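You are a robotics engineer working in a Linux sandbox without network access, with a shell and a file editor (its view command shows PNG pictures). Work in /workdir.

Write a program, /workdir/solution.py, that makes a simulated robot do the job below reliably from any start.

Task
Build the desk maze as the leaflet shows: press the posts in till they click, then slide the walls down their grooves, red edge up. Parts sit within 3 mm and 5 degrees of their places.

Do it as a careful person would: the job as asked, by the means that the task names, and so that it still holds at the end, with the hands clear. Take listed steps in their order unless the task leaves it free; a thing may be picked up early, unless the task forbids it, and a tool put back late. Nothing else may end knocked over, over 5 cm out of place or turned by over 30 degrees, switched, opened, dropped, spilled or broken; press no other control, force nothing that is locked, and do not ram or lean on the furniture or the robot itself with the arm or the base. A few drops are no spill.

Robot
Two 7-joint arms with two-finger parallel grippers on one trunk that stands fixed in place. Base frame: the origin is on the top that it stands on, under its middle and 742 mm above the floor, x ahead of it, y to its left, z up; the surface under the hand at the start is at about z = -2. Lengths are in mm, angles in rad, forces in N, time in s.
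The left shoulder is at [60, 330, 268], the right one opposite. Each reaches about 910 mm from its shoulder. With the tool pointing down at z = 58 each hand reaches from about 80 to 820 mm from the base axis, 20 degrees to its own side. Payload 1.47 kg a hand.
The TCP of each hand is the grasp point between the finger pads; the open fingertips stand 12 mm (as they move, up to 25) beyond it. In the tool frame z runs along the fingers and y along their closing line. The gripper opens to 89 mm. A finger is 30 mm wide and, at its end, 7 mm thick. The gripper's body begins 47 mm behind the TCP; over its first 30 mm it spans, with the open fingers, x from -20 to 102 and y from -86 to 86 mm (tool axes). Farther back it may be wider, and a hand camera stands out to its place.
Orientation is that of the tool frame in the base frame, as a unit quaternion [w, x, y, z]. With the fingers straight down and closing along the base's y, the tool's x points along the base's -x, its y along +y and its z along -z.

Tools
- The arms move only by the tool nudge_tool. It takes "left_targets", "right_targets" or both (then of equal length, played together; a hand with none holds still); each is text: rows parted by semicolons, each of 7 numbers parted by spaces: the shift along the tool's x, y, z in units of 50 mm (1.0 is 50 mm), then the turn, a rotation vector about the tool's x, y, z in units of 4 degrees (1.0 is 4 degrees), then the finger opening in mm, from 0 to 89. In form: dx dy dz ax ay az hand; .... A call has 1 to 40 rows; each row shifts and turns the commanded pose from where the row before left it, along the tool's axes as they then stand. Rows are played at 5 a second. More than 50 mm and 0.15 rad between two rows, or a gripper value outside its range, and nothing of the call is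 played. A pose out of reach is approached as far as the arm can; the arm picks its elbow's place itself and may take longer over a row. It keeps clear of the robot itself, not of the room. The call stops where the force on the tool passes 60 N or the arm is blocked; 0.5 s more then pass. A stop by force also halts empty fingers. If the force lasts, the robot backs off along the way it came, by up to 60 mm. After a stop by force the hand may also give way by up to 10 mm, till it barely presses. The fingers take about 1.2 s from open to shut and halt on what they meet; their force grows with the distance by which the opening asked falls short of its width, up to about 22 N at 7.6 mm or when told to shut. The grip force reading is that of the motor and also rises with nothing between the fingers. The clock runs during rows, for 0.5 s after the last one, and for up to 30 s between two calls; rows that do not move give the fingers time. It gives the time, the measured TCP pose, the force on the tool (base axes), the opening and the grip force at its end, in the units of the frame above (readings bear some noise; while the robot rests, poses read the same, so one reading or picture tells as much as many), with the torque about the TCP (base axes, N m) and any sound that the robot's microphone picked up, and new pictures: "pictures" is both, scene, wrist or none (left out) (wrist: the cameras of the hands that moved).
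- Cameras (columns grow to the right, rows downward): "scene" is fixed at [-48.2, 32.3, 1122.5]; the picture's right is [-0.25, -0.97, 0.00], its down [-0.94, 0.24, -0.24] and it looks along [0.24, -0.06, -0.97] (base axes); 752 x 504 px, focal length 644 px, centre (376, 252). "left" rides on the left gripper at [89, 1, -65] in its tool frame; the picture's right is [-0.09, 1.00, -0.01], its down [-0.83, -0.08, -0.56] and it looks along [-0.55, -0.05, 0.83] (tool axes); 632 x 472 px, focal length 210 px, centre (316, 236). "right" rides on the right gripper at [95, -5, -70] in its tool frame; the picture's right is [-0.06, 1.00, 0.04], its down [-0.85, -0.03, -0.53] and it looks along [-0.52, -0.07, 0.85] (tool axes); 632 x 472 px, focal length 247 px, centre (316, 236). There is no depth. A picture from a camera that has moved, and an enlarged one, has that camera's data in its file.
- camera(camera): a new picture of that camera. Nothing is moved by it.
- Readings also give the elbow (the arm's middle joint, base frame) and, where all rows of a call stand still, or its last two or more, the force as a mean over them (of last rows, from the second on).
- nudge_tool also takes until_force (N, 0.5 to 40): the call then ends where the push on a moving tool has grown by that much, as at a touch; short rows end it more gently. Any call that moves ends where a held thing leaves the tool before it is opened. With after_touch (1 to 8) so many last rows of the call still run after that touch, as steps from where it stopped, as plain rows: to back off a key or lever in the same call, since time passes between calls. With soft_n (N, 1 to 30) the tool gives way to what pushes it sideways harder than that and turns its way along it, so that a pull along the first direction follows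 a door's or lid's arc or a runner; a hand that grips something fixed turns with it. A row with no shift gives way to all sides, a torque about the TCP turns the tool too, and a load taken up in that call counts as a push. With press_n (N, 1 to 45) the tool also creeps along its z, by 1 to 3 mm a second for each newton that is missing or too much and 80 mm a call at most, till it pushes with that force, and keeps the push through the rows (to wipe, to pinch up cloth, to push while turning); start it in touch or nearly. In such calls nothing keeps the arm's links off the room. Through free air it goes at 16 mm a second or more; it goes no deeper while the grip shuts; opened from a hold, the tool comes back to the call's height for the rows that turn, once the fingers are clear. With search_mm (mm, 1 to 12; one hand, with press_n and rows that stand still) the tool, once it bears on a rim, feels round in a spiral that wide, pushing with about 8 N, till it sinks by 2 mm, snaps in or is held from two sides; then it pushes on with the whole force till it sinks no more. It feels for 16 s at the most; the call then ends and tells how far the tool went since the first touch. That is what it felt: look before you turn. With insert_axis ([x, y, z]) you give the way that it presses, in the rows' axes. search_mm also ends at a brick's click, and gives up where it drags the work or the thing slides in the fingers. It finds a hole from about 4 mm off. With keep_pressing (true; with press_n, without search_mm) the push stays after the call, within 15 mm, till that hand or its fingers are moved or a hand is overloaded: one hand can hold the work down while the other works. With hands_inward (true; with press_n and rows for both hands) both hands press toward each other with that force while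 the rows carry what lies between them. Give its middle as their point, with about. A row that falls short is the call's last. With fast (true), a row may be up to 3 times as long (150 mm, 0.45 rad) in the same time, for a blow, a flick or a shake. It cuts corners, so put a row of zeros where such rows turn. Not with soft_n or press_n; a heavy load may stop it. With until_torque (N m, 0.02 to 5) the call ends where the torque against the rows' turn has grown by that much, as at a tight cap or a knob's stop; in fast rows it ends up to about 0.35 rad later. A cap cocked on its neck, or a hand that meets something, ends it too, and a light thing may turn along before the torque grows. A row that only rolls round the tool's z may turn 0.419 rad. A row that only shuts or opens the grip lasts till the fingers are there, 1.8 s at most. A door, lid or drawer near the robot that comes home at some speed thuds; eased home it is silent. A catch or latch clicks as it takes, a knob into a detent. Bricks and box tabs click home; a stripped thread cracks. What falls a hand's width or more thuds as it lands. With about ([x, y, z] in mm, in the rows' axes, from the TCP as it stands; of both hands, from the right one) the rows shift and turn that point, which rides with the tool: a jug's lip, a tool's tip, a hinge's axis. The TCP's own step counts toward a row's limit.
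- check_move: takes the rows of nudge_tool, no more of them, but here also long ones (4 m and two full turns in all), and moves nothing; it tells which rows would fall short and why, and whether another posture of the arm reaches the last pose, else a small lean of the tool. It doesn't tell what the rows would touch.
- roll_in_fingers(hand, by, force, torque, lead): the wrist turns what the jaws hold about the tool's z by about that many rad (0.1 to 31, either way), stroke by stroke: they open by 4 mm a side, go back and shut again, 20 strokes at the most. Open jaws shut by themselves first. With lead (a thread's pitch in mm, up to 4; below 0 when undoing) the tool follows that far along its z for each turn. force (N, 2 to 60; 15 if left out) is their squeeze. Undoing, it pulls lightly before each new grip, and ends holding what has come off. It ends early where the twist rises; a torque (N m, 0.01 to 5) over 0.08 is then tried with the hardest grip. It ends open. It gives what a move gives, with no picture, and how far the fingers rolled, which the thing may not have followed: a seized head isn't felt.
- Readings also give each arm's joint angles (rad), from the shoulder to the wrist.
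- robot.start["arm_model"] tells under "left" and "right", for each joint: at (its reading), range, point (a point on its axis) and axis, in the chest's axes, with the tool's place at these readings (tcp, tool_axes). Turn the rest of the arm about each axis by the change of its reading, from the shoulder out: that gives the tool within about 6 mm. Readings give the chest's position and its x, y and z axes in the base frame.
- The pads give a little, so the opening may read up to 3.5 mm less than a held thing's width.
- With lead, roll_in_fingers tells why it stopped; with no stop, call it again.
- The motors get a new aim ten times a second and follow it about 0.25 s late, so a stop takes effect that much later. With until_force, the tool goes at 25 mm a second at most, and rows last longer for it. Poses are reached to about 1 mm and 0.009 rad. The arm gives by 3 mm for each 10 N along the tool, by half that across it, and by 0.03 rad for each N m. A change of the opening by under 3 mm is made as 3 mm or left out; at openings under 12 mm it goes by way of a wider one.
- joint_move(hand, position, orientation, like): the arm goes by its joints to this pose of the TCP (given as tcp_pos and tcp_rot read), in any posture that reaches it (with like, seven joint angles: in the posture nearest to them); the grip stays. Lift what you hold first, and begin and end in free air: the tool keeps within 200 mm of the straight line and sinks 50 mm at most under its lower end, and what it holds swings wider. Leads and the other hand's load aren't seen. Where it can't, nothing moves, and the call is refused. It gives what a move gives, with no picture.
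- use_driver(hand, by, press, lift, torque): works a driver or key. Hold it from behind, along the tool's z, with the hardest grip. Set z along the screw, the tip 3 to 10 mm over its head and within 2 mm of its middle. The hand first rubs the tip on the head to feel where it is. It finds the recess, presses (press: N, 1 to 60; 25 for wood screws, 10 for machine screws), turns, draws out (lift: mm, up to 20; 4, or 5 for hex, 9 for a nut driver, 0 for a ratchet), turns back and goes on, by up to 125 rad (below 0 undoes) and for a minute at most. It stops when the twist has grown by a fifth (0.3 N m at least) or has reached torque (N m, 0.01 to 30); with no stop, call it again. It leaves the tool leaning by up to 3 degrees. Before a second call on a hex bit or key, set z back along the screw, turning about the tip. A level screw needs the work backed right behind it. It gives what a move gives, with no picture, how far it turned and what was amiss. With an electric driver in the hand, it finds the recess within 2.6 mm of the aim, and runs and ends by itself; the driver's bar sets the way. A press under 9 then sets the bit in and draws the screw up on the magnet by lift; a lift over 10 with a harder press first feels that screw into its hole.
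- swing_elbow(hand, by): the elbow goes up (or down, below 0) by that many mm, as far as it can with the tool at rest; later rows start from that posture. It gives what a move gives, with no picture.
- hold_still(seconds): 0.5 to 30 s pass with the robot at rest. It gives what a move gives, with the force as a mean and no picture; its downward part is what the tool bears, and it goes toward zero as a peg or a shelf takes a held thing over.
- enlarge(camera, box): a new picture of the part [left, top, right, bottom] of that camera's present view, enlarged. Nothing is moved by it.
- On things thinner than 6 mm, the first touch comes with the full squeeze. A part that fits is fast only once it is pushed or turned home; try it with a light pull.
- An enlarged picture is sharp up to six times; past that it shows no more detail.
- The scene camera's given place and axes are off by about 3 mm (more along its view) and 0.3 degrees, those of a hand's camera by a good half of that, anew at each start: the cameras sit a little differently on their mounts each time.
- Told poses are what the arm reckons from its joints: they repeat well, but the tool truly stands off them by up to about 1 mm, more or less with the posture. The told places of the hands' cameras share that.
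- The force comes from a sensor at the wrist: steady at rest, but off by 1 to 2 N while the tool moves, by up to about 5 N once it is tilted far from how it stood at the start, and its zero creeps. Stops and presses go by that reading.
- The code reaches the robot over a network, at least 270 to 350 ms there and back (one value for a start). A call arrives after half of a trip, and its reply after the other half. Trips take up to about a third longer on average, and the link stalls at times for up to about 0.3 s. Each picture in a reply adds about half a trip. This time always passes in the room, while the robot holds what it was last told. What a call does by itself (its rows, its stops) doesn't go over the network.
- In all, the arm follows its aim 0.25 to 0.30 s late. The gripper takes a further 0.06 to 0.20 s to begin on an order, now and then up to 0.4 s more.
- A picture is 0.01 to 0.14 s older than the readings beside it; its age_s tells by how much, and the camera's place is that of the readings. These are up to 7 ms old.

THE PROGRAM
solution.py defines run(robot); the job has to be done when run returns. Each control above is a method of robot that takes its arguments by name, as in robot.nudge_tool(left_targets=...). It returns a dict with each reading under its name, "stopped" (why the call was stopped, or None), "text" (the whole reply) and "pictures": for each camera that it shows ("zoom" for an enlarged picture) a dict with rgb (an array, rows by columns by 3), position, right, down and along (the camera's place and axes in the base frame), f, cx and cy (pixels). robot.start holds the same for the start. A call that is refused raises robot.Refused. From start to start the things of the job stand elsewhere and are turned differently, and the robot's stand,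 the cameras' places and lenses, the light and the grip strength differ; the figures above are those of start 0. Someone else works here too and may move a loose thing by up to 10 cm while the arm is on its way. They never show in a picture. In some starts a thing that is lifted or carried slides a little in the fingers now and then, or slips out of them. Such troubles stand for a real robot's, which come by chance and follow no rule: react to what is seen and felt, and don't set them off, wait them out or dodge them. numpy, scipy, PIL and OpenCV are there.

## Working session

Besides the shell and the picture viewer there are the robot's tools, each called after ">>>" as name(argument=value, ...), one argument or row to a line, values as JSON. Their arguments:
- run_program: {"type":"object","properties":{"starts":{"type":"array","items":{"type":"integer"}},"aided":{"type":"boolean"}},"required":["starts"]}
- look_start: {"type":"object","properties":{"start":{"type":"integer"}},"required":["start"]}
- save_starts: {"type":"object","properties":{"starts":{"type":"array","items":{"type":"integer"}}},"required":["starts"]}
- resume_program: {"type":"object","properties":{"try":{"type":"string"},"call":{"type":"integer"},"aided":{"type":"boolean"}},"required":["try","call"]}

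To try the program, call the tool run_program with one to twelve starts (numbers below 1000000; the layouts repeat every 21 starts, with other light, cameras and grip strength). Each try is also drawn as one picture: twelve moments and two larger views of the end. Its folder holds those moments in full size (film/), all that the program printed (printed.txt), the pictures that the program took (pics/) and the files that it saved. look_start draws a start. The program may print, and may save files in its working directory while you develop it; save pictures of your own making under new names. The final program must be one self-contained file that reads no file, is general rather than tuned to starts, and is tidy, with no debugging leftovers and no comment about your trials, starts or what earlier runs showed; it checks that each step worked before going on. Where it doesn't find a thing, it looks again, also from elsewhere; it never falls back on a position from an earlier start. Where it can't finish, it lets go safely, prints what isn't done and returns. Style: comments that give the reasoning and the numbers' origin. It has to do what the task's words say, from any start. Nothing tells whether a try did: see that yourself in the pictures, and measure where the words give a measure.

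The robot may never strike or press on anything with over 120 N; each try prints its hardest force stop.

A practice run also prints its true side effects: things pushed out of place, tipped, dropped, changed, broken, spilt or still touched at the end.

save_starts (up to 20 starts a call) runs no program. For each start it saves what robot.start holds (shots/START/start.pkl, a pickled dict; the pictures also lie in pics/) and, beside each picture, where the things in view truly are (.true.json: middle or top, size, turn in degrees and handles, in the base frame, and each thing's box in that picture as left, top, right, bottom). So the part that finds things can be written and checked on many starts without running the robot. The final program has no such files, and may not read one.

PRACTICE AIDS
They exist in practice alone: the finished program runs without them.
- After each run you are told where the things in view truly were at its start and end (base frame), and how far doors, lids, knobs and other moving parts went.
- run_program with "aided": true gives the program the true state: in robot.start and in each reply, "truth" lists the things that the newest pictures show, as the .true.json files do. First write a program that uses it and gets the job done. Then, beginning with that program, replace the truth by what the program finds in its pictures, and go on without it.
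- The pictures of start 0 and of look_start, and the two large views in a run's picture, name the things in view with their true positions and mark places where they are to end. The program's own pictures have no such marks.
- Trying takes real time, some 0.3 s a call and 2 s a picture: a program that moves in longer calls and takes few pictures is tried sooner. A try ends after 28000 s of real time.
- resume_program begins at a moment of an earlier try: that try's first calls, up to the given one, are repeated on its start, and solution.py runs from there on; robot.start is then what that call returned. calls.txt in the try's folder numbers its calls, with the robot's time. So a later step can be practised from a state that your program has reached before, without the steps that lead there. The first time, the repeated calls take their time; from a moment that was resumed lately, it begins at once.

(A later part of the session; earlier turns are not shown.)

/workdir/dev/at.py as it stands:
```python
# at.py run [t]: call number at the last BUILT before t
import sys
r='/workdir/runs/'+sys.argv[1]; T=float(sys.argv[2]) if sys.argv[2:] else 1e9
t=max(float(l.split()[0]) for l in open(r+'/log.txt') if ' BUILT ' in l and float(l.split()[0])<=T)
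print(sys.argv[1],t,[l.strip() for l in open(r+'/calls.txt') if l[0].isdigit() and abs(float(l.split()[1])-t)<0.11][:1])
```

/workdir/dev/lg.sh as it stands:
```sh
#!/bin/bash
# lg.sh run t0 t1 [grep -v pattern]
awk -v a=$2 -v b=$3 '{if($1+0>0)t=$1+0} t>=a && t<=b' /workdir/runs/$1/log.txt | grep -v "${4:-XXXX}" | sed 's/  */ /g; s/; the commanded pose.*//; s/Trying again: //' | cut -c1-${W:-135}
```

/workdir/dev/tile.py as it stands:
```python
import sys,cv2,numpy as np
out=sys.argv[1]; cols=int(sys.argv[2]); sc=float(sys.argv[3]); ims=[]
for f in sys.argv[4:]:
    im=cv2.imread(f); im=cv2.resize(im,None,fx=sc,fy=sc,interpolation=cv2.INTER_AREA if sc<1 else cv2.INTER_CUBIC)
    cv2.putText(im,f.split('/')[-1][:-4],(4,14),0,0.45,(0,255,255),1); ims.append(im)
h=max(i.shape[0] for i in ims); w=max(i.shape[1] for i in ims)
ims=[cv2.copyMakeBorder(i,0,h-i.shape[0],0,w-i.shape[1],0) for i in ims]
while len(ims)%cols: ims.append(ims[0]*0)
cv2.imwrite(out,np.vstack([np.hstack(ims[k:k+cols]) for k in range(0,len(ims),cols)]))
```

```bash
cd /workdir/src && cat p7_plan.py; cd ../dev; W=170 ./lg.sh 033_start144 700 1020
```

```text
# --------------------------------------------------------------------------- planning

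# A way for an arm to get to a tool pose: straight down from `hover`, where its posture
# is `joints`, while the other arm stands in its resting place number `rest`.
Approach = collections.namedtuple("Approach", "cost arm tool hover joints rest")

# A grasp on a part as it lies: whether by its ends instead of its sides, half turns of the
# hand, its lean along the pads, the angle by which the pads have to turn the part square,
# how far off the middle, and the gap beside each finger.
Grasp = collections.namedtuple("Grasp", "endwise flip lean askew offset gap")


def upright(frame):
    """Which axis of a pose stands most upright."""
    return np.abs(frame[2, :3]).argmax()


def alike(a, b, within=0.5):
    """Whether two poses are turned about the same."""
    return np.linalg.norm(rotation_vector(inverse(a) @ b)) < within


def squared(shape, held):
    """A part's pose in the hand once the pads have turned it square and centred it."""
    closing = np.abs(held[1, :3]).argmax()
    normal = held[:3, closing] * np.sign(held[1, closing])
    spin = unit(np.cross(normal, (0, 1, 0))) * np.arccos(min(normal[1], 1))
    held = swung(held, (0, 0, fingertip(WIDTH) - 9), spin)
    return shift(y=-apply(held, shape.bounds.mean(0))[1]) @ held


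def grasp_pose(part, grasp):
    """The tool's pose and opening for a grasp; then the part's width and pose in the hand."""
    frame, bounds, size = part.frame, part.shape.bounds, part.shape.size
    thin, long = sorted({0, 1, 2} - {upright(frame)}, key=lambda k: size[k])
    closing, along = (long, thin) if grasp.endwise else (thin, long)
    point = frame[:3, 3] + grasp.offset * frame[:3, along] + bounds[:, closing].mean() * frame[:3, closing]
    # The fingers reach 18 mm down a tall part, and to just over the foot of a low one.
    half = np.abs(frame[2, :3]) @ (bounds[1] * (np.arange(3) != long))
    point[2] += max(half - 18, 1.2 - half + 15 * abs(np.sin(grasp.lean)))
    tool = downward(point, bearing(frame[:, closing]) + (grasp.flip - 0.5) * np.pi, grasp.lean)
    # Taken askew, a standing part tips into line with the pads, and a lying one swivels.
    tool = swung(tool, point + 9 * UP, grasp.askew * (frame[:3, along] if upright(frame) == 2 else UP))
    slant = np.arccos(min(abs(tool[:, 1] @ frame[:, closing]), 1))
    opening = size[closing] + 30 * np.tan(slant) + 2 * grasp.gap
    tool = tool @ shift(z=-fingertip(max(size[closing], 18)))
    return tool, min(opening, WIDE), size[closing], squared(part.shape, inverse(tool) @ frame)


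def grasps(part):
    """The grasps worth trying on a part: [(cost, Grasp)]."""
    standing = upright(part.frame) == 2
    # A part that lies is taken at one end, which leaves room for the other hand.
    offsets = {("wall", True): (0, 10, -10, 20, -20, 32, -32, 42, -42), ("wall", False): (30, -30, 38, -38, 15, -15, 0),
               ("post", True): (0,), ("post", False): (-15, -19, -12, -8, 0, 15)}[part.shape.kind, standing]
    holds = [(False, offset, abs(offset - offsets[0]) / 60) for offset in offsets]
    if part.shape.kind == "post" and not standing:
        holds += [(True, offset, 1.0) for offset in (0, 11, -11)]
    leans = np.array([0, 8, -8, 15, -15, 25, -25, 35, -35, 43, -43]) * DEG
    skews = np.array([0, 12, -12, 24, -24]) * DEG
    return [(cost + abs(lean) * (3 if standing else 7) + 10 * abs(askew) + (GAP - gap) / 6,
             Grasp(endwise, flip, lean, askew, offset, gap))
            for (endwise, offset, cost), flip, lean, askew, gap
            in itertools.product(holds, (0, 1), leans, skews, (GAP, 3.0))]


def purchase(shape, held, width):
    """The area, in square mm, that a pad has in common with the side of the part's body."""
    x, z = np.mgrid[-14.5:15, -24.5:0]
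    points = apply(inverse(held), np.stack([x, 0 * x, z + fingertip(width)], -1))
    return (np.abs(points) < shape.bounds[1]).all(-1).sum()


def handovers(shape, held, width):
    """Grips from the red side for a second hand: [(cost, its pose in the first hand's frame)]."""
    giver = hand_solids(np.eye(4), width + 2 * GAP) + finger_solids(np.eye(4), width)
    depths, offsets, rolls = (((15, 12, 9), (0, 5, -5), 4) if shape.kind == "post"
                              else ((18,), (0, 10, -10, 20, -20), 2))
    options = []
    for depth, offset, roll in itertools.product(depths, offsets, range(rolls)):
        taker = (held @ turn(z=roll * 2 * np.pi / rolls) @ shift(offset, 0, shape.bounds[1, 2] - depth)
                 @ turn(y=np.pi) @ shift(z=-fingertip(WIDTH)))
        if -0.85 < taker[2, 2] < 0.75:  # the hands meet at 40 to 150 degrees
            opened = hand_solids(taker, np.ptp(shape.bounds[:, 1]) + 2 * GAP)
            if clearance(giver, opened[:4] + [grown(solid, 5) for solid in opened[4:]]) > 2.5:
                options.append(((depths[0] - depth) / 4 + abs(offset) / 15 + 1 - abs(taker[1, 1]), taker))
    return sorted(options, key=lambda option: option[0])


def fit_to_build(shape, held):
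    """Whether a part is held from its red side and squarely enough to be put in."""
    lean, offset = (17 * DEG, 23) if shape.kind == "wall" else (35 * DEG, 25)
    return held[2, 2] < -np.cos(lean) and abs(held[0, 3]) < offset


class Planner:
    """Chooses grasps and postures that keep the arms clear of the desk and of each other."""

    def __init__(self, arms):
        self.arms = arms
        self.desk = None
        self.onward_costs = {}
        self.rests = {hand: [] for hand in HANDS}  # (tool, joints)
        self.resting = {hand: [] for hand in HANDS}  # the arm's solids there, with the berth that the robot keeps
        for hand, outward in itertools.product(HANDS, np.array([15, 45, 75]) * DEG):
            chain = arms[hand].chain
            place = apply(shift(*chain.shoulder[:2]) @ turn(z=SIDE[hand] * outward), (250, 0, 300))
            tool = downward(place, SIDE[hand] * (outward - 105 * DEG))
            joints = chain.posture(tool)
            self.rests[hand].append((tool, joints))
            self.resting[hand].append([grown(solid, 18) for solid in sum(chain.links(joints), hand_solids(tool, WIDE))])

    def approach(self, arm, tool, opening, lift=None, limit=np.inf):
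        """The cheapest Approach to a tool pose, or None if none costs less than `limit`."""
        desk = self.desk
        hover = shift(z=desk.board.table + HOVER - tool[2, 3] if lift is None else lift) @ tool
        moving = hand_solids(tool, opening) + hand_solids(hover, opening)
        room = [clearance(moving, desk.stand) - 13]  # the robot keeps its hands some 15 mm off its own body
        low = arm.chain.posture(tool) if room[0] > 0 else None
        high = None if low is None else arm.chain.solve(hover, low)
        if high is None:
            return None
        for joints, place in ((low, tool), (high, hover)):
            upper, lower = arm.chain.links(joints)
            room += [clearance(hand_solids(place, opening), upper) - 13, clearance(lower, desk.stand) - 4]
            moving += lower
        room = min(*room, clearance(moving, [desk.leaflet, *desk.back]) + 5)
        # Tight places, a twisted upper arm and joints near their limits are best avoided.
        strain = max(12 - room, 0) / 3 + abs(high[2]) + 2 * max(abs(low[6]) - 2.7, 0) + max(1.6 - low[3], 0)
        strain += 2 * sum(np.abs(high - refused).max() < 0.3 for refused in arm.refused)
        best = None
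        for rest, other in enumerate(self.resting[OTHER[arm.hand]]):
            if room <= 0 or strain + 0.3 * rest >= limit:
                break
            spare = clearance(moving, other)
            cost = strain + 0.3 * rest + (30 - spare) / 7
            if spare > 0 and cost < limit:
                best, limit = Approach(cost, arm, tool, hover, high, rest), cost
        return best

    def finger_cost(self, part, tool, opening):
        """What speaks against lowering the open hand over a part; infinite if it would touch."""
        desk = self.desk
        things = desk.things(but=part)
        hand = hand_solids(tool, opening)
        if clearance(hand, things) < 0.3:
            return np.inf
        on_table = desk.level(part.frame[:3, 3]) == desk.board.table
        tips = apply(tool, [(x, side * (opening / 2 + y), fingertip(opening))
                            for x in range(-16, 17, 4) for side in (-1, 1) for y in (2, 5, 8)])
        clutter = 1 - desk.mat.bare(tips).mean() if on_table and tips[:, 2].min() < desk.board.z - 4 else 0
        return max(5 - clearance(hand, things[2 - on_table:]), 0) / 2 + 3 * clutter

    def onward_cost(self, hand, shape, held, width, place):
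        """Of getting a part so held to its place: directly, by the other hand, or set down and taken anew."""
        key = hand, place, *np.round(held[:3] * (10, 10, 10, 1)).flat
        if key not in self.onward_costs:
            grips = [(0, hand, held)] if fit_to_build(shape, held) else [
                (extra, OTHER[hand], inverse(taker) @ held) for extra, taker in handovers(shape, held, width)[:1]]
            self.onward_costs[key] = min((extra for extra, last, grip in grips
                                          if self.placing(self.arms[last], shape, grip, place)), default=4)
        return self.onward_costs[key]

    def pick(self, part, place, limit, hovering=False):
        """The cheapest way under `limit` to take a part for a place, as (Approach, Grasp), or None.

        If an arm is `hovering` over the part already, its present posture is favoured.
        """
        choices = []
        for hand, (cost, grasp) in itertools.product(HANDS, grasps(part)):
            far = np.linalg.norm(part.frame[:2, 3] - self.arms[hand].chain.shoulder[:2]) / 500
            failed = sum(part.failures[trait] for trait in (hand, *enumerate(grasp), (hand, grasp)))
            choices.append((cost + far + failed, hand, grasp))
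        best = None
        for cost, hand, grasp in sorted(choices):
            if cost >= limit:
                break
            tool, opening, width, held = grasp_pose(part, grasp)
            cost += max(120 / (purchase(part.shape, held, width) + 1) - 1, 0) ** 2 * 4
            cost += self.finger_cost(part, tool, opening) if cost < limit else 0
            way = self.approach(self.arms[hand], tool, opening, limit=limit - cost) if cost < limit else None
            cost += way.cost + 1.2 * (hovering and not way.arm.stands_like(way.joints)) if way else np.inf
            cost += self.onward_cost(hand, part.shape, held, width, place) if cost < limit else 0
            if cost < limit:
                best, limit = (way._replace(cost=cost), grasp), cost - 0.1
        return best

    def escapes(self, part):
        """Straight ways by which a part can slide, if possible to where it can be grasped: [(cost, number, way)]."""
        desk = self.desk
        on_table = int(desk.level(part.frame[:3, 3]) == desk.board.table)
        things = desk.things(but=part)[1:] + desk.stand
        core = grown(part.solid, -2.5)[1]  # so thinned, it touches neither what it rests on nor what it leans against
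        tightest = min(clearance([(part.frame, core)], things), 0) - 0.5
        plain = [grasp for cost, grasp in grasps(part) if cost < 1.1 and grasp.gap == GAP and not grasp.lean]
        ways = []
        for number in range(24):
            step, cost = desk.board.frame[:3, :3] @ rotation((0, 0, number * 15 * DEG))[:, 0] * 15, 0
            for way in np.outer(range(1, 28), step):
                moved = Part(part.shape, shift(*way) @ part.frame)
                if clearance([(moved.frame, core)], things) < tightest:
                    break
                # Where the mat has never been seen bare, something may stand that must not be pushed.
                cost += 1 + 12 * on_table * (~desk.mat.bare(apply(moved.frame, corners(core)))).mean()
                room = max(clearance(hand_solids(*grasp_pose(moved, grasp)[:2]), things[1 - on_table:])
                           for grasp in plain)
                ways.append((cost + 10 * part.failures[number] + 60 * (room < 1) - min(room, 12) / 2, number, way))
        return sorted(ways, key=lambda way: way[0])

    def dragging(self, part):
        """For a part that cannot be grasped: (Approach of shut fingertips onto its top, where to drag it), or None."""
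        things, long = self.desk.things(but=part), part.frame[:3, part.shape.size.argmax()]
        top = part.frame[:3, 3] + UP * (part.shape.bounds[1] / np.abs(part.frame[2, :3]).clip(0.01)).min()
        leans = [(0, 0), *((0, y) for y in (0.3, -0.3, 0.6, -0.6)), *((x, 0) for x in (0.4, -0.4, 0.7, -0.7))]
        firsts = []
        for along, (x, y), k, arm in itertools.product((0, 0.3, -0.3), leans, range(24), self.arms.values()):
            point = top + along * part.shape.size.max() * long * (1, 1, 0)
            tool = (downward(point, bearing(long) + k * 15 * DEG) @ turn(x, y)
                    @ shift(13 * np.sign(y), -6 * np.sign(x), -fingertip(0)))  # leaning, their lower edge touches
            if clearance(hand_solids(tool, 0), things) > 0 and (first := self.approach(arm, tool, 0, limit=5)):
                firsts.append(first._replace(cost=first.cost + abs(x) + abs(y) + 3 * abs(along)))
        firsts.sort(key=lambda first: first.cost)
        for (_, number, way), first in itertools.product(self.escapes(part), firsts):
            swept = [solid for k in np.linspace(0, 1, 12) for solid in hand_solids(shift(*k * way) @ first.tool, 0)]
            last = clearance(swept, things) > 0 and self.approach(first.arm, shift(*way) @ first.tool, 0, limit=5)
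            if last:
                part.failures[number] += 1  # should it take more drags, they go other ways
                return first._replace(rest=max(first.rest, last.rest)), way
        return None

    def placing(self, arm, shape, held, place):
        """(Approach, the part's final pose) for putting in a part so held, or None."""
        turns, opening, options = 4 if shape.kind == "post" else 2, shape.size[1] + 2 * GAP, []
        for k in range(turns if fit_to_build(shape, held) else 0):
            seat = self.desk.seat(shape.kind, place) @ turn(z=k * 2 * np.pi / turns)
            tool = seat @ inverse(held)
            way = self.approach(arm, tool, opening)
            if way and clearance(hand_solids(tool, opening), [self.desk.slab(), *self.desk.maze()]) > 1:
                options.append((way.cost + abs(way.joints[6] - arm.joints[6]) / 10, way, seat))
        return min(options, key=lambda option: option[0])[1:] if options else None

    def meeting(self, giver):
        """Approaches of the giving and of the taking hand for a hand-over, or None.

        The hands lean toward each other over the board, where nothing tall stands.
        """
        taker, options = self.arms[OTHER[giver.hand]], []
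        for extra, relative in handovers(giver.part.shape, giver.held, giver.width)[:4]:
            down, across = unit(relative[:3, 2] + UP), SIDE[giver.hand] * unit(relative[:3, 2] - UP)
            pair = pose(giver.held[:3, 3], np.column_stack([np.cross(down, across), across, -down]))
            height = HOVER + 60 * (relative[2, 2] < -0.6)  # nearly level hands need more room below
            for ahead, yaw in itertools.product((340, 300, 390), (0, 0.35, -0.35)):
                tool = shift(ahead, 0, self.desk.board.table + height) @ turn(z=yaw) @ inverse(pair)
                ways = (self.approach(giver, tool, giver.width, 0),
                        self.approach(taker, tool @ relative @ shift(z=-STAND_OFF), WIDTH + 2 * GAP, 0))
                both = hand_solids(tool, giver.width) + hand_solids(tool @ relative, WIDTH)
                if all(ways) and clearance(both, self.desk.things()) > 8:
                    options.append((extra + abs(yaw) + ways[0].cost + ways[1].cost, ways))
        return min(options, key=lambda option: option[0])[1] if options else None

    def viewpoint(self, point, height, heading):
        """An Approach from which an empty hand sees a point, facing near `heading`; or None."""
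        hands = sorted(HANDS, key=lambda hand: -SIDE[hand] * point[1])
        for back, swerve, hand in itertools.product((0, 90, 180), (0, 1, -1, 2, -2, 3), hands):
            arm = self.arms[hand]
            tool = downward((*point[:2], self.desk.board.table + height), heading + swerve) @ shift(x=back)
            arm.lens.frame = tool @ arm.bracket
            if not arm.part and arm.lens.shows(point, [self.desk.leaflet, *self.desk.stand], border=40).all():
                way = self.approach(arm, tool, WIDE, 0, limit=1.3)
                if way:
                    return way
        return None

    def route(self, arm, tool, joints):
        """How high to lift before and after a move by the joints: (start, end, the end's joints)."""
        things, ends, routes = self.desk.things(), [(arm.tool, arm.joints), (tool, joints)], []
        for height in self.desk.board.table + HOVER + np.arange(0, 181, 45):
            for k, (frame, posture) in enumerate(ends):
                lifted = shift(z=max(height - frame[2, 3], 0)) @ frame
                if (posture := arm.chain.solve(lifted, posture)) is not None:
                    ends[k] = lifted, posture
            (start, first), (end, last) = ends
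            room = [clearance(arm.solids(arm.chain.forward(between)[0]), things)
                    for between in np.linspace(first, last, 20)]
            if min(room) > min(20, room[0] - 2, room[-1] - 2):
                return start, end, last
            if min(room) > 5:
                routes.append((start, end, last))
        if not routes:
            raise Trouble(f"the {arm.hand} arm has no clear way")
        return routes[-1]

    def free_spot(self, arm):
        """An Approach for setting the held part down level on bare mat, with room around it."""
        desk, shape = self.desk, arm.part.shape
        top = -np.eye(3)[upright(arm.held)] * np.sign(arm.held[2, upright(arm.held)])
        level = np.array([np.roll(top, 1), np.cross(top, np.roll(top, 1)), top])
        if shape.kind == "post" and top[2]:  # aslant, so that it keels over between the pads
            level = (downward((0, 0, 0), 0, -0.6) @ arm.held)[:3, :3]
        height = -(corners(shape.bounds) @ level[2]).min()
        room = ndimage.distance_transform_edt(ndimage.binary_closing(desk.mat.seen, iterations=2)) * Mat.STEP
        spots = []
        for cell in np.argwhere(room[::15, ::15] > 25) * 15:
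            point = apply(desk.mat.plane, [*(cell[::-1] * Mat.STEP - Mat.HALF), height])
            near, far = sorted(np.linalg.norm(point[:2] - other.chain.shoulder[:2]) for other in self.arms.values())
            awkward = max(300 - near, far - 700, 150 - point[0], 0)  # for either hand to take it from there
            narrow = max(60 - room[tuple(cell)], 0)
            spots.append((narrow / 6 + awkward / 20 + apart(pose(point), arm.tool) / 500, *point))
        best, limit = None, 20
        for (cost, *point), yaw in itertools.product(sorted(spots), np.arange(8) * np.pi / 4):
            if cost >= limit:
                break
            tool = shift(*point) @ turn(z=yaw) @ pose(axes=level) @ inverse(arm.held)
            gap = clearance(arm.solids(tool, arm.width + 2 * GAP), desk.things()[1:])
            cost += (30 - gap) / 8
            if gap > 5 and cost < limit and (way := self.approach(arm, tool, arm.width + 2 * GAP, limit=limit - cost)):
                best, limit = way, cost + way.cost - 0.3
        if best is None:
            raise Trouble("there is no free spot on the table")
        return best
 701.3 settled [-0.61 -0.42 9.81] [0.05 0.07 0.11] 
 703.3 lowered [-0.51 -0.04 1.41] [0.10 0.10 0.30] 
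 705.4 pressed 18.00 False [-0.21 -0.32 1.41] [-0.20 0.10 0.60] 
 707.7 pressed 30.00 False [-0.17 -0.52 1.21] [-8.20 4.20 25.1] 
 709.8 pressed 42.00 True [-1.11 0.38 -0.09] [-1.60 1.40 1.30] 
 713.4 sits [-0.95 0.24 -0.31] 
 713.4 BUILT post (1,2) 
 724.7 search post [346.8 -34.8 -6.99] 1 0 ([400.7 -18.6],[425.2 -19.2],[398.2 111.2],[358.4 147.8],[448.3 -90.0],[466.3 32.1],[385.4 -104.9],[449.6 -65.4],[427.3 176.2],
 724.7 examine post [403.2 -31.7 15.6] [2.45 -13.1 6.16] [-1.00 0.00 -0.00] 0.17 d032
 724.7 examine post [437.9 -24.6 23.0] [12.7 -5.34 13.6] [-0.20 0.93 -0.29] 0.35 d033
 724.7 examine post [382.4 102.9 15.6] [-15.8 -8.35 6.15] [-1.00 -0.00 0.00] 0.18 d034
 724.7 examine post [346.9 120.8 30.5] [-11.5 -26.9 21.1] [-0.78 0.23 0.58] 0.33 d035
 747.9 search post [350.0 105.2 -6.99] 1 0 ([410.4 172.0],[401.1 100.8],[279.3 -84.8]) d036
 747.9 examine post [397.6 178.9 15.6] [-12.8 6.90 6.16] [-1.00 -0.00 -0.00] 0.22 d037
 747.9 examine post [388.1 89.6 15.6] [-13.0 -11.2 6.16] [-1.00 -0.00 -0.00] 0.28 d038
 747.9 examine post [284.4 -74.7 29.2] [5.04 10.1 19.8] [-0.04 -0.02 -1.00] 0.21 d039
 768.9 search post [515.9 -78.6 -6.99] 1 0 ([462.8 -58.1],[463.4 -38.7],[451.1 -95.6],[393.1 -24.1],[384.0 -101.8],[471.5 -272.0],[394.0 120.5]) d040
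 768.9 examine post [450.4 -62.8 23.5] [-12.4 -4.65 14.0] [-0.08 0.93 -0.35] 0.31 d041
 768.9 examine post [464.0 -41.8 7.11] [0.65 -3.16 -2.32] [-0.91 0.00 -0.41] 0.27 d042
 768.9 examine post [459.9 -98.2 15.6] [8.74 -2.60 6.16] [-1.00 -0.00 0.00] 0.19 d043
 768.9 examine post [406.3 -39.8 15.6] [13.1 -15.7 6.15] [-1.00 -0.00 -0.00] 0.21 d044
 794.7 search post [520.9 141.3 -6.99] 1 0 ([461.4 -41.3],[482.5 157.7],[451.9 -62.3],[335.6 133.5]) d045
 794.7 examine post [474.9 -31.9 15.6] [13.5 9.37 6.14] [-1.00 -0.00 0.00] 0.18 d046
 794.7 examine post [487.4 158.9 0.32] [4.89 1.28 -9.11] [-0.91 0.41 0.02] 0.46 d047
 794.7 examine post [435.1 -56.9 15.6] [-16.9 5.44 6.16] [-1.00 0.00 -0.00] 0.09 d048
 794.7 examine post [350.9 132.8 20.8] [15.2 -0.70 21.6] [-0.72 0.68 -0.08] 0.33 d049
 823.3 search post [420.9 -296.5 -6.99] 1 0 () d050
 835.1 search post [435.9 363.3 -6.99] 1 0 ([456.5 196.1],[589.9 267.8],[398.5 192.1],[300.2 194.4],[439.8 437.4],[486.6 443.3],[301.3 472.5],[584.8 267.5],[475.7 594.4])
 835.1 examine post [458.2 198.3 15.6] [1.66 2.22 6.16] [-1.00 0.00 -0.00] 0.36 d052
 835.1 examine post [587.3 256.9 1.62] [-2.64 -10.8 2.45] [-0.97 0.24 -0.09] 0.58 d053
 835.1 examine post [389.6 194.5 -0.84] [-8.82 2.44 -10.3] [-1.00 0.00 -0.00] 0.35 d054
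 835.1 examine post [293.2 197.6 -0.84] [-7.00 3.18 -10.3] [-1.00 0.00 0.00] 0.24 d055
 835.1 fetch post [587.3 256.9 1.62] left 7.99 (False,0,-0.14,0.21,-19,6.00) 0 [0.05 0.31 0.00 1.93 0.18 0.90 1.49] 
 868.8 examine post [585.9 257.4 2.53] [-1.38 0.50 0.91] [-1.00 0.01 0.10] 0.85 d056
 868.8 !! there is no room to grasp a post
 878.6 examine post [585.6 256.9 1.29] [-0.29 -0.51 -1.24] [-1.00 0.01 0.09] 0.86 d057
 878.6 fetch post [585.6 256.9 1.29] left 19.84 (False,1,0.75,0.42,-8,3.00) 0 [-0.19 0.34 0.02 2.00 0.91 1.04 -2.16] 
 893.0 examine post [586.2 256.7 -0.80] [0.57 -0.16 -2.09] [-1.00 0.00 -0.00] 0.72 d058
 893.0 !! there is no room to grasp a post
 903.1 examine post [586.2 257.2 -0.81] [0.06 0.50 -0.01] [-1.00 0.00 0.00] 0.76 d059
 903.1 drag [586.2 257.2 -0.81] [-21.6 39.5 0.00] left 
 928.8 dragged [-21.5 39.8 0.01] [0.50 0.60 -1.10] 
 931.8 fetch post [564.4 297.0 -0.81] left 3.01 (False,0,0.00,0.00,-15,6.00) 0 [0.04 0.24 -0.00 2.03 -0.00 0.87 1.38] 
 936.3 examine post [576.9 302.3 -0.83] [12.6 5.33 -0.02] [-1.00 -0.00 0.00] 0.06 d060
 936.3 !! there is no post where one was seen
 945.5 search post [564.4 297.0 -6.99] 1 1 ([343.6 191.7],[619.0 267.7],[644.3 267.7],[427.9 431.5],[641.7 479.7],[644.3 320.1]) d061
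 945.5 examine post [335.6 193.1 -0.84] [-8.03 1.42 -10.3] [-1.00 -0.00 -0.00] 0.22 d062
 960.8 examine post [583.2 259.1 2.53] [-0.68 1.18 3.36] [-1.00 0.01 0.10] 0.89 d063
 960.8 fetch post [583.2 259.1 2.53] left 10.80 (False,0,-0.14,0.42,-15,6.00) 0 [0.05 0.30 0.00 1.95 0.18 0.88 1.57] 
 968.2 examine post [583.8 259.3 2.69] [0.57 0.11 0.16] [-1.00 0.02 0.09] 0.80 d064
 968.2 take left 10.63 (False,0,-0.14,0.42,-15,6.00) 0 
 986.4 gripped -0.03 12.50 12.32 [0.05 0.43 -0.12] 
 993.7 inspect post [0.07 -0.04 0.32] [0.00 0.09 -0.26] 0.54 d065
 993.7 SLID post [-4.65 0.06 3.34] [0.00 0.48 -0.26] 0.70 d066
1004.4 taken 12.50 [-0.19 0.14 0.17] [-0.01 0.28 -0.00] 
1014.0 inspect post [0.25 -0.20 0.43] [-0.03 -0.27 0.02] 0.67 d067
1014.0 SLID post [-1.40 -0.17 1.79] [-0.03 -1.00 0.01] 0.80 d068
1014.0 unseen (2,2) d069
1014.0 !! the place (2, 2) of the board is not to be seen
```

```bash
cd /workdir/src && sed -n 278,356p p8_build.py; cd ../dev; cat dbg.py; cat lib.py; ls ../runs/033_start144 | head -30; ls ../runs/033_start144/film
```

```text
                    best, limit = (part, *choice), min(part.cost, 3)
            if best:
                return best
        return None

    def drag(self, part):
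        """Draw a part that is hemmed in toward the open, with the fingertips on its top."""
        dragging = self.planner.dragging(part)
        if dragging is None:
            self.desk.loose.sort(key=lambda other: other is part)  # the others go first
            raise Trouble(f"a {part.shape.kind} lies where no hand gets at it")
        way, by = dragging
        arm, legs = way.arm, int(np.linalg.norm(by) / 70) + 1
        log("drag", part.frame[:3, 3], by, arm.hand)
        arm.grip(0)
        self.go(way)
        arm.glide(shift(z=HEIGHT) @ way.tool, step=20)
        for _ in range(legs):  # the height is felt anew for each leg
            arm.touch_down(arm.tool[2, 3] - way.tool[2, 3] + 5, force=3.0, step=2.5)
            begin = arm.tool
            if begin[2, 3] > way.tool[2, 3] + 12:
                break
            arm.rise(-2)  # which makes some 5 N
            arm.glide(shift(*by / legs) @ arm.offset @ arm.aim, step=4.0, until_force=8.0)
            part.frame = shift(*(arm.tool - begin)[:2, 3]) @ part.frame
            log("dragged", (arm.tool - way.tool)[:3, 3], arm.force)
            arm.rise(6)
            if apart(arm.tool, begin) < np.linalg.norm(by) / legs - 4:
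                break
        arm.rise(way.hover[2, 3] - arm.tool[2, 3], step=20)

    def fetch(self, kind, place):
        """Pick up a part of this kind for this place."""
        desk = self.desk
        grid = list(apply(desk.mat.plane, [(side * x, y, 0) for x, y in SEARCH_GRID for side in (1, -1)]))
        while self.losses or not desk.parts(kind):
            if not (self.losses or grid):
                desk.dismissed.clear()
                self.sweeps += 1
                raise Trouble(f"no {kind} is to be found")
            self.search(kind, (self.losses or grid).pop(0))
        # What lies on the board would be in the way, so it goes first.
        parts = [part for part in desk.parts(kind) if desk.level(part.frame[:3, 3]) == desk.board.z]
        parts = parts or desk.parts(kind)
        choice = self.choose(parts, place)
        if choice is None:
            self.confirm(self.look_over(parts[0].frame[:3, 3], HOVER + 20), parts[0])
            choice = self.choose(parts[:1], place)
        if choice is None:
            return self.drag(parts[0])
        part, way, grasp = choice
        for _ in range(3):  # a close look may call for another grasp, which needs its own look
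            arm = way.arm
            log("fetch", kind, part.frame[:3, 3], arm.hand, way.cost, grasp, way.rest, way.joints)
            try:
                self.go(way)
                arm.grip(max(arm.opening, 50))
                desk.notice(arm.look(), part.frame[:3, 3], 130)
                self.confirm(arm, part)
                choice = self.planner.pick(part, place, 20, hovering=True)
                if choice is None:
                    raise Trouble(f"there is no room to grasp a {kind}")
                way, grasp = choice
                if way.arm is arm and arm.stands_like(way.joints):
                    return self.take(part, way, grasp)
            except Trouble:
                part.failures.update({arm.hand: 0.4, (arm.hand, grasp): 2, **dict.fromkeys(enumerate(grasp), 0.3)})
                raise
        raise Trouble(f"no grasp on a {kind} stands up to a second look")

    def take(self, part, way, grasp):
        arm = way.arm
        tool, opening, width, held = grasp_pose(part, grasp)
        log("take", arm.hand, way.cost, grasp, way.rest)
        self.rest(self.arms[OTHER[arm.hand]], way.rest)
        arm.grip(opening)
        if not arm.reaches(tool):
            raise Trouble(f"the {arm.hand} hand cannot get down to a {part.shape.kind}")
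        # Fast to just over the tallest things, then feeling the way down between them.


_S = {"t": 0, "n": 0}
import builtins
def print(*a, flush=False):
    with open("log.txt", "a") as f: builtins.print(*(a if flush else ("%6.1f !!" % _S["t"], *a)), file=f)
    if not flush and not str(a[0]).startswith("Trying"): builtins.print(*a)
np.set_printoptions(precision=2, suppress=True, linewidth=200)
def _f(x):
    if isinstance(x, (float, np.floating)): return "%.2f" % x
    if isinstance(x, dict): return _f(list(x.values()))
    if isinstance(x, (list, tuple)): return "(" + ",".join(_f(v) for v in x) + ")"
    if isinstance(x, np.ndarray): return "[" + " ".join("%.2f" % v if abs(v) < 10 else "%.1f" % v for v in x.flat) + "]"
    return str(x)
def log(what, *a, pic=None):
    if what is None:
        r, h = a; _S["t"] = r["t"]; _S.setdefault("t0", r["t"])
        if r["t"] - _S["t0"] > _S.get("cap", 3000): raise RuntimeError("time cap")
        st = r["stopped"] or ""
        if (r.get("heard") and "snap" != r.get("heard")) or (st and "as much as was asked" not in st):
            print("%6.1f   .. %s %s heard=%s F=%s w=%s" % (r["t"], r[h + "_tcp_pos"], st[:130], r.get("heard"), r[h + "_ft_force"], r[h + "_grip_width"]), flush=True)
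        for l in r["text"].split("\n"):
            if l.strip() and not l.startswith(("left_", "right_", "t:", "chest", "left joints allow", "right joints allow", "stopped", "the left tool went", "the right tool went", "heard", "head pan", "stops so far")): print("         >>", l[:200], flush=True)
        return
    name = ""
    if pic:
        v, shape, frame = pic[:3]; im = np.ascontiguousarray(np.clip(v.rgb, 0, 255).astype(np.uint8)[:, :, ::-1])
        _S["n"] += 1; name = "d%03d" % _S["n"]
        import pickle
        T = [t for t in _S.get("truth") or [] if shape.kind in t["name"]]; tr = None
        if T:
            c = apply(frame, shape.bounds.mean(0)); tr = min(T, key=lambda t: np.linalg.norm(np.array(t["centre"]) - c)); e = np.array(tr["centre"]) - c
            a += ("true", np.round(e @ pic[4][:3, :3] if len(pic) > 4 else e, 1))
        v.truth = tr
        d = dict(v.__dict__); d["rgb"] = cv2.imencode(".jpg", im, [cv2.IMWRITE_JPEG_QUALITY, 97, cv2.IMWRITE_JPEG_SAMPLING_FACTOR, cv2.IMWRITE_JPEG_SAMPLING_FACTOR_444])[1]
        pickle.dump((d, shape.kind, shape.bounds[1, 2] / 18, frame, what, *pic[3:]), open(name + ".pkl", "wb"))
        p, n, r = shape.edges(v, frame)
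        for q, rr in zip(v.project(apply(frame, p)), r):
            cv2.circle(im, (int(q[0] * 8), int(q[1] * 8)), 12, [(255,0,0),(255,0,255),(255,255,0)][rr], -1, cv2.LINE_AA, 3)
        cv2.putText(im, name, (4, 20), 0, 0.7, (0, 255, 255), 2); cv2.imwrite(name + ".jpg", im)
    print("%6.1f %s %s %s" % (_S["t"], what, " ".join(_f(x) for x in a), name), flush=True)
_run = run
def run(robot):
    import traceback
    class R:
        def __getattr__(self, k):
            f = getattr(robot, k)
            if k not in ("enlarge", "camera"): return f
            def g(**kw):
                r = f(**kw); _S["truth"] = r.get("truth"); return r
            return g
    try: _run(R())
    except RuntimeError as e: print(e)
    except Exception:
        print(traceback.format_exc()[-700:], flush=True); raise
def _dump(b):
    d = b.desk
    return dict(numbers=d.board.numbers, built=copy.deepcopy(d.built), loose=[(p.shape.kind, p.frame, p.distance) for p in d.loose], stand=d.stand, leaflet=d.leaflet,
                mat=dict(d.mat.__dict__, seen=np.packbits(d.mat.seen)), plan=b.plan, arms={h: (a.offset, a.mount) for h, a in b.arms.items()})
def _desk(D):
    d = Desk.__new__(Desk); b = d.board = Board(*D["numbers"]); d.shapes = {"post": post_shape(b.scale), "wall": wall_shape(b.scale)}
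    d.built, d.stand, d.leaflet, d.dismissed = D["built"], D["stand"], D["leaflet"], []
    d.mat = Mat(b); sh = d.mat.seen.shape; d.mat.__dict__.update(D["mat"]); d.mat.seen = np.unpackbits(d.mat.seen)[:sh[0] * sh[1]].reshape(sh) > 0
    d.back = find_back(d.mat); d.loose = [Part(d.shapes[k], f, x) for k, f, x in D["loose"]]
    return d
_put = Builder.put
def _put2(self, kind, place):
    import pickle
    if place in self.desk.built[kind]: return
    _put(self, kind, place); pickle.dump(_dump(self), open("state%04d.pkl" % _S["t"], "wb"))
Builder.put = _put2
def _restore(b, f):
    import pickle
    D = pickle.load(open(f, "rb")) if isinstance(f, str) else pickle.loads(f); b.desk = b.planner.desk = _desk(D); b.plan = D["plan"]
    for h, a in b.arms.items(): a.offset, a.mount = D["arms"][h]
import glob,pickle,sys,time,json
for _f in sorted(glob.glob('/workdir/src/p*.py')): exec(compile(open(_f).read(),_f,'exec'))
np.set_printoptions(precision=2,suppress=True,linewidth=170)
def data(s):
    L=pickle.load(open(f'/workdir/data/s{s}.pkl','rb')); V={}
    for k,p in L.items():
        if isinstance(p,dict):
            v=View(p); v.hand=k.split('_')[0]; v.tool=pose(*p['tcp']); V[k]=v
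            v.screens=[(v.tool,b) for b in finger_boxes(89)] if 'finger_boxes' in globals() else [(v.tool,box(32,(s*43,s*62),(-50,13))) for s in(1,-1)]
    return L,V
def calib(s):
    L,V=data(s); z=np.mean([L[h+'_touch'][0][2] for h in HANDS])-fingertip(30)
    b=find_board(V['right_p1'],z) or find_board(V['left_p1'],z) or find_board(V['left_v1'],z)
    vs=[V[h+k] for h in HANDS for k in('_c0','_c180')]
    b,c=calibrate(vs,b,{h:L[h+'_touch'][0][2]-fingertip(30) if s!=36 else 7.5 for h in HANDS}); r=getattr(calibrate,'rms',0)
    for v in V.values(): v.frame=c[v.hand][0]@v.told@c[v.hand][1]
    return L,V,b,c,r
def loadpic(f,c=np.eye(4)):
    f=f[:-4] if f.endswith('.png') else f
    p=json.load(open(f+'.json')); p['rgb']=cv2.imread(f+'.png')[:,:,::-1]; return View(p,np.eye(4),c)
def tile(ims,cols,out):
    h=max(i.shape[0] for i in ims); w=max(i.shape[1] for i in ims)
    ims=[cv2.copyMakeBorder(np.ascontiguousarray(np.clip(i,0,255).astype(np.uint8)[:,:,::-1]),0,h-i.shape[0],0,w-i.shape[1],0) for i in ims]
    while len(ims)%cols: ims.append(ims[0]*0)
    cv2.imwrite(out,np.vstack([np.hstack(ims[k:k+cols]) for k in range(0,len(ims),cols)]))
def rayv(v,uv):
    f=(np.array(uv,float)-v.centre)/v.f; return unit(v.frame[:3,:2]@f+v.frame[:3,2])
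def tri(*obs):
    A=np.zeros((3,3));b=np.zeros(3)
    for v,uv in obs:
        d=rayv(v,uv);M=np.eye(3)-np.outer(d,d);A+=M;b+=M@v.eye
    return np.linalg.solve(A,b)
def draw(v,shape,frame,solids=(),im=None,col=None):
    im=np.ascontiguousarray(v.rgb.copy()) if im is None else im
    p,n,r=shape.outline(v,frame,solids)
    for q,rr in zip(v.project(apply(frame,p)),r):
        cv2.circle(im,(int(round(q[0]*8)),int(round(q[1]*8))),10,col or ((0,255,255) if rr else (0,0,255)),-1,cv2.LINE_AA,3)
    return im
class FakeArm:
    def __init__(s,st,h): s.hand=h; s.chain=Chain(st,h); s.part=None; s.joints=s.chain.rest; s.width=12; s.refused=[]; s.tool=s.chain.tool
    solids=Arm.solids
def fake(s):
    D=pickle.load(open('/workdir/data/desks.pkl','rb'))[s]; d=Desk.__new__(Desk); b=d.board=Board(*D['numbers'])
    d.shapes={"post":post_shape(b.scale),"wall":wall_shape(b.scale)}; d.built={"post":list(CORNERS),"wall":[]}; d.stand=D['stand']; d.leaflet=D['leaflet']; d.mat=Mat(b); d.mat.seen=D['seen']; d.back=find_back(d.mat)
    T=pickle.load(open(f'/workdir/data/s{s}.pkl','rb'))['truth']; d.loose=[]
    for t in T:
        if t['name']=='short wall': p=Part(d.shapes['wall'],shift(*t['centre'][:2],b.table+18*b.scale)@turn(z=t['yaw']*DEG)); p.rating=1; d.loose.append(p)
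    for k,f,r in D['loose']:
        if k=='post' and r>0.24: p=Part(d.shapes['post'],f); p.rating=r; d.loose.append(p)
    st=pickle.load(open('/workdir/shots/0/start.pkl','rb')); pl=Planner({h:FakeArm(st,h) for h in HANDS}); pl.desk=d
    return d,pl
def load(f):
    d,kind,scale,frame,what,*rest=pickle.load(open(f,'rb')); v=View.__new__(View); v.__dict__.update(d); v.rgb=cv2.imdecode(d['rgb'],1)[:,:,::-1].astype(np.float32)
    key=kind,round(scale,4)
    if key not in _SH: _SH[key]=(post_shape if kind=='post' else wall_shape)(scale)
    return v,_SH[key],frame,what,rest
_SH={}
def draw(v,shape,frame,text=''):
    im=np.ascontiguousarray(v.rgb.copy()); p,n,k=shape.edges(v,frame)
    for q,kk in zip(v.project(apply(frame,p)),k): cv2.circle(im,(int(round(q[0]*8)),int(round(q[1]*8))),10,[(0,0,255),(255,0,255),(0,255,255)][kk],-1,cv2.LINE_AA,3)
    cv2.putText(im,text,(4,22),0,0.8,(255,255,0),2); return im
def log(*a,**k): pass
def _desk(D):
    d = Desk.__new__(Desk); b = d.board = Board(*D["numbers"]); d.shapes = {"post": post_shape(b.scale), "wall": wall_shape(b.scale)}
    d.built, d.stand, d.leaflet, d.dismissed = D["built"], D["stand"], D["leaflet"], []
    d.mat = Mat(b); sh = d.mat.seen.shape; d.mat.__dict__.update(D["mat"]); d.mat.seen = np.unpackbits(d.mat.seen)[:sh[0] * sh[1]].reshape(sh) > 0
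    d.back = find_back(d.mat); d.loose = [Part(d.shapes[k], f, x) for k, f, x in D["loose"]]
    return d
calls.txt
d001.jpg
d001.pkl
d002.jpg
d002.pkl
d003.jpg
d003.pkl
d004.jpg
d004.pkl
d005.jpg
d005.pkl
d006.jpg
d006.pkl
d007.jpg
d007.pkl
d008.jpg
d008.pkl
d009.jpg
d009.pkl
d010.jpg
d010.pkl
d011.jpg
d011.pkl
d012.jpg
d012.pkl
d013.jpg
d013.pkl
d014.jpg
d014.pkl
d015.jpg
00_0s.png
01_70s.png
02_147s.png
03_291s.png
04_447s.png
05_691s.png
06_960s.png
07_1193s.png
08_1475s.png
09_2023s.png
10_2498s.png
11_3022s.png
```

```bash
cd /workdir/dev; cat ll.sh; ./ll.sh 033_start144 900 1015 200 | cut -c1-210
```

```text
#!/bin/bash
W=${W:-125} ./lg.sh $1 ${2:-0} ${3:-99999} "inspect\|tops\|near\|settled\|sits\|take \|lowered \[\|felt\|socket\|pressed" | grep -v "examine.* 0\.[0-4][0-9] \(true.*\)\?d" | sed 's/ (\[.*)//; s/true \[.*\] d/d/; s/) \([0-9]\) \[.*/) \1/' | head -${4:-60}
 903.1 examine post [586.2 257.2 -0.81] [0.06 0.50 -0.01] [-1.00 0.00 0.00] 0.76 d059
 903.1 drag [586.2 257.2 -0.81] [-21.6 39.5 0.00] left 
 928.8 dragged [-21.5 39.8 0.01] [0.50 0.60 -1.10] 
 931.8 fetch post [564.4 297.0 -0.81] left 3.01 (False,0,0.00,0.00,-15,6.00) 0
 936.3 !! there is no post where one was seen
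 945.5 search post [564.4 297.0 -6.99] 1 1 ([343.6 191.7],[619.0 267.7],[644.3 267.7],[427.9 431.5],[641.7 479.7],[644.3 320.
 960.8 examine post [583.2 259.1 2.53] [-0.68 1.18 3.36] [-1.00 0.01 0.10] 0.89 d063
 960.8 fetch post [583.2 259.1 2.53] left 10.80 (False,0,-0.14,0.42,-15,6.00) 0
 968.2 examine post [583.8 259.3 2.69] [0.57 0.11 0.16] [-1.00 0.02 0.09] 0.80 d064
 986.4 gripped -0.03 12.50 12.32 [0.05 0.43 -0.12] 
 993.7 SLID post [-4.65 0.06 3.34] [0.00 0.48 -0.26] 0.70 d066
1004.4 taken 12.50 [-0.19 0.14 0.17] [-0.01 0.28 -0.00] 
1014.0 SLID post [-1.40 -0.17 1.79] [-0.03 -1.00 0.01] 0.80 d068
1014.0 unseen (2,2) d069
1014.0 !! the place (2, 2) of the board is not to be seen
```

```bash
cd /workdir/dev; R=../runs/033_start144; python tile.py ../view/a.png 3 0.7 $R/d051.jpg $R/d052.jpg $R/d056.jpg $R/d058.jpg $R/d060.jpg $R/d061.jpg $R/d064.jpg $R/d065.jpg $R/d069.jpg; ls $R/pics | wc -l; grep -n "" $R/calls.txt | awk -F'[ :]+' '{print}' | sed -n 1,3p | cut -c1-200; python at.py 033_start144 961
```

```text
880
1:1 0.2 s camera
2:2 0.7 s camera
3:3 3.2 s joint_move
033_start144 713.4 ['359 713.4 s nudge_tool']
```

View /workdir/view/a.png

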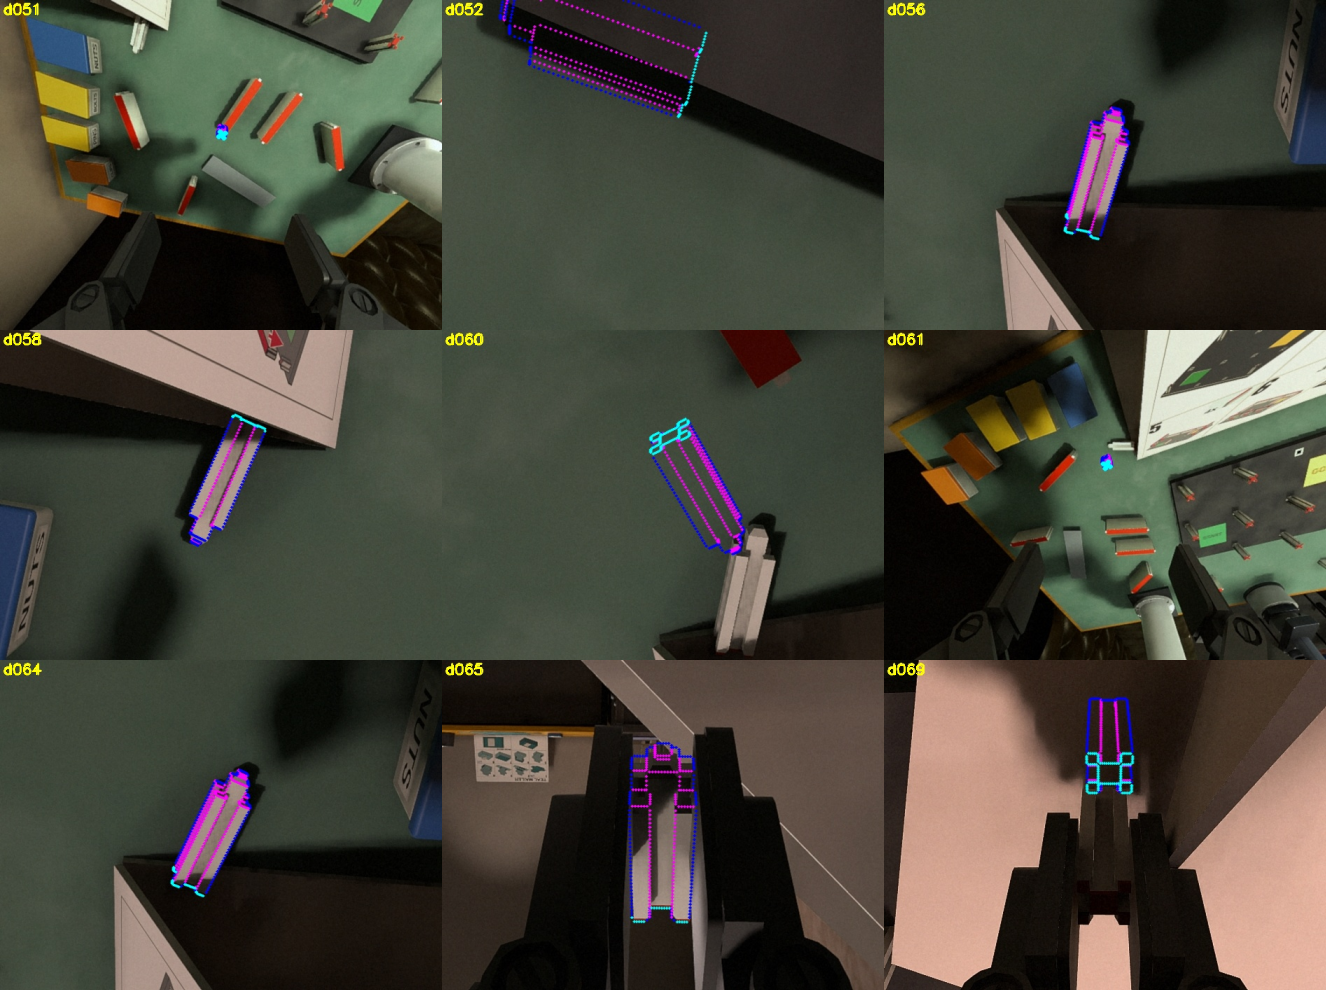

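```bash
cd /workdir/dev; R=../runs/033_start145; ls $R/pics | head -60; cat $R/calls.txt | tr '\n' ';'; cat cap.py; cat e12.py; cat model.py | cut -c1-200; cat mk.py; cat at.py; grep -n " 9[6-9][0-9]\.[0-9] s\| 100[0-9]\.[0-9] s" ../runs/033_start144/calls.txt
```

```text
000_left.json
000_left.png
000_right.json
000_right.png
000_scene.json
000_scene.png
001_left.json
001_left.png
002_right.json
002_right.png
008_left.json
008_left.png
010_left.json
010_left.png
013_left.json
013_left.png
017_right.json
017_right.png
019_right.json
019_right.png
022_right.json
022_right.png
027_left.json
027_left.png
029_left.json
029_left.png
032_left.json
032_left.png
041_right.json
041_right.png
043_right.json
043_right.png
046_right.json
046_right.png
1 0.2 s camera;2 0.7 s camera;3 3.4 s joint_move;4 4.6 s nudge_tool;5 9.8 s joint_move;6 11.1 s joint_move;7 11.5 s camera;8 14.0 s joint_move;9 14.4 s camera;10 19.8 s joint_move;11 20.1 s camera;12 24.6 s joint_move;13 26.2 s joint_move;14 26.6 s camera;15 29.0 s joint_move;16 29.4 s camera;17 34.9 s joint_move;18 35.3 s camera;19 40.0 s joint_move;20 45.2 s joint_move;21 45.7 s camera;22 47.7 s joint_move;23 48.1 s camera;24 53.1 s joint_move;25 53.6 s camera;26 56.0 s nudge_tool;27 57.5 s nudge_tool;28 61.5 s nudge_tool;29 63.5 s nudge_tool;30 66.4 s joint_move;31 71.5 s joint_move;32 71.9 s camera;33 74.6 s joint_move;34 74.9 s camera;35 80.7 s joint_move;36 81.1 s camera;37 83.4 s nudge_tool;38 85.0 s nudge_tool;39 89.2 s nudge_tool;40 91.1 s nudge_tool;_CAP=120

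_run0=_run
def _run(robot):
    import os,glob
    robot.start.update({k:v for k,v in _M.items() if k not in robot.start})
    r=robot.hold_still(seconds=0.5); robot.start.update(r); _S["cap"]=_CAP
    s=os.getcwd().split('_')[-1]
    f=min((f for f in glob.glob('/workdir/runs/*_%s/state*.pkl'%s)),key=lambda f:(abs(int(f[-8:-4])+1-r['t'])>2,-int(f.split('/')[-2][:3]) if abs(int(f[-8:-4])+1-r['t'])<=2 else abs(int(f[-8:-4])-r['t'])))
    print(f,r['t'],flush=True)
    def survey(self): _restore(self,f); [self.desk.mat.tints.setdefault(h,list(self.desk.mat.tints.values())[0]) for h in HANDS]
    Builder.survey=survey
    _run0(robot)

_M={'arm_model': {'left': {'at': [-0.85451, -0.5414, 0.78906, 2.29197, 0.39183, 1.27374, 2.8777], 'range': [[-3.05433, 3.05433], [-2.02458, 2.05949], [-3.05433, 3.05433], [-0.05236, 3.15905], [-3.0543
# python dev/mk.py [final | extra.py]
import sys,glob,re
s=''.join(open(f).read() for f in sorted(glob.glob('/workdir/src/p*.py')))
if sys.argv[1:]==['final']:
    s=''.join(l for l in s.splitlines(True) if not re.match(r'\s*log\(',l))
else:
    s+=open('/workdir/dev/dbg.py').read()+''.join(open(f).read() for f in sys.argv[1:])
open('/workdir/solution.py','w').write(s); compile(s,'solution.py','exec'); print(s.count('\n'),'lines')
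# at.py run [t]: call number at the last BUILT before t
import sys
r='/workdir/runs/'+sys.argv[1]; T=float(sys.argv[2]) if sys.argv[2:] else 1e9
t=max(float(l.split()[0]) for l in open(r+'/log.txt') if ' BUILT ' in l and float(l.split()[0])<=T)
print(sys.argv[1],t,[l.strip() for l in open(r+'/calls.txt') if l[0].isdigit() and abs(float(l.split()[1])-t)<0.11][:1])
435:435 960.8 s nudge_tool
436:436 961.1 s enlarge
437:437 968.2 s joint_move
438:438 968.6 s camera
439:439 969.2 s enlarge
440:440 976.4 s nudge_tool
441:441 976.8 s check_move
442:442 978.2 s nudge_tool
443:443 979.7 s nudge_tool
444:444 981.2 s nudge_tool
445:445 984.3 s nudge_tool
446:446 986.4 s nudge_tool
447:447 988.5 s nudge_tool
448:448 990.2 s nudge_tool
449:449 992.4 s joint_move
450:450 993.7 s nudge_tool
451:451 994.0 s enlarge
452:452 996.9 s nudge_tool
453:453 999.3 s joint_move
454:454 1000.6 s nudge_tool
455:455 1002.7 s nudge_tool
456:456 1004.4 s nudge_tool
457:457 1006.0 s nudge_tool
458:458 1007.5 s nudge_tool
```

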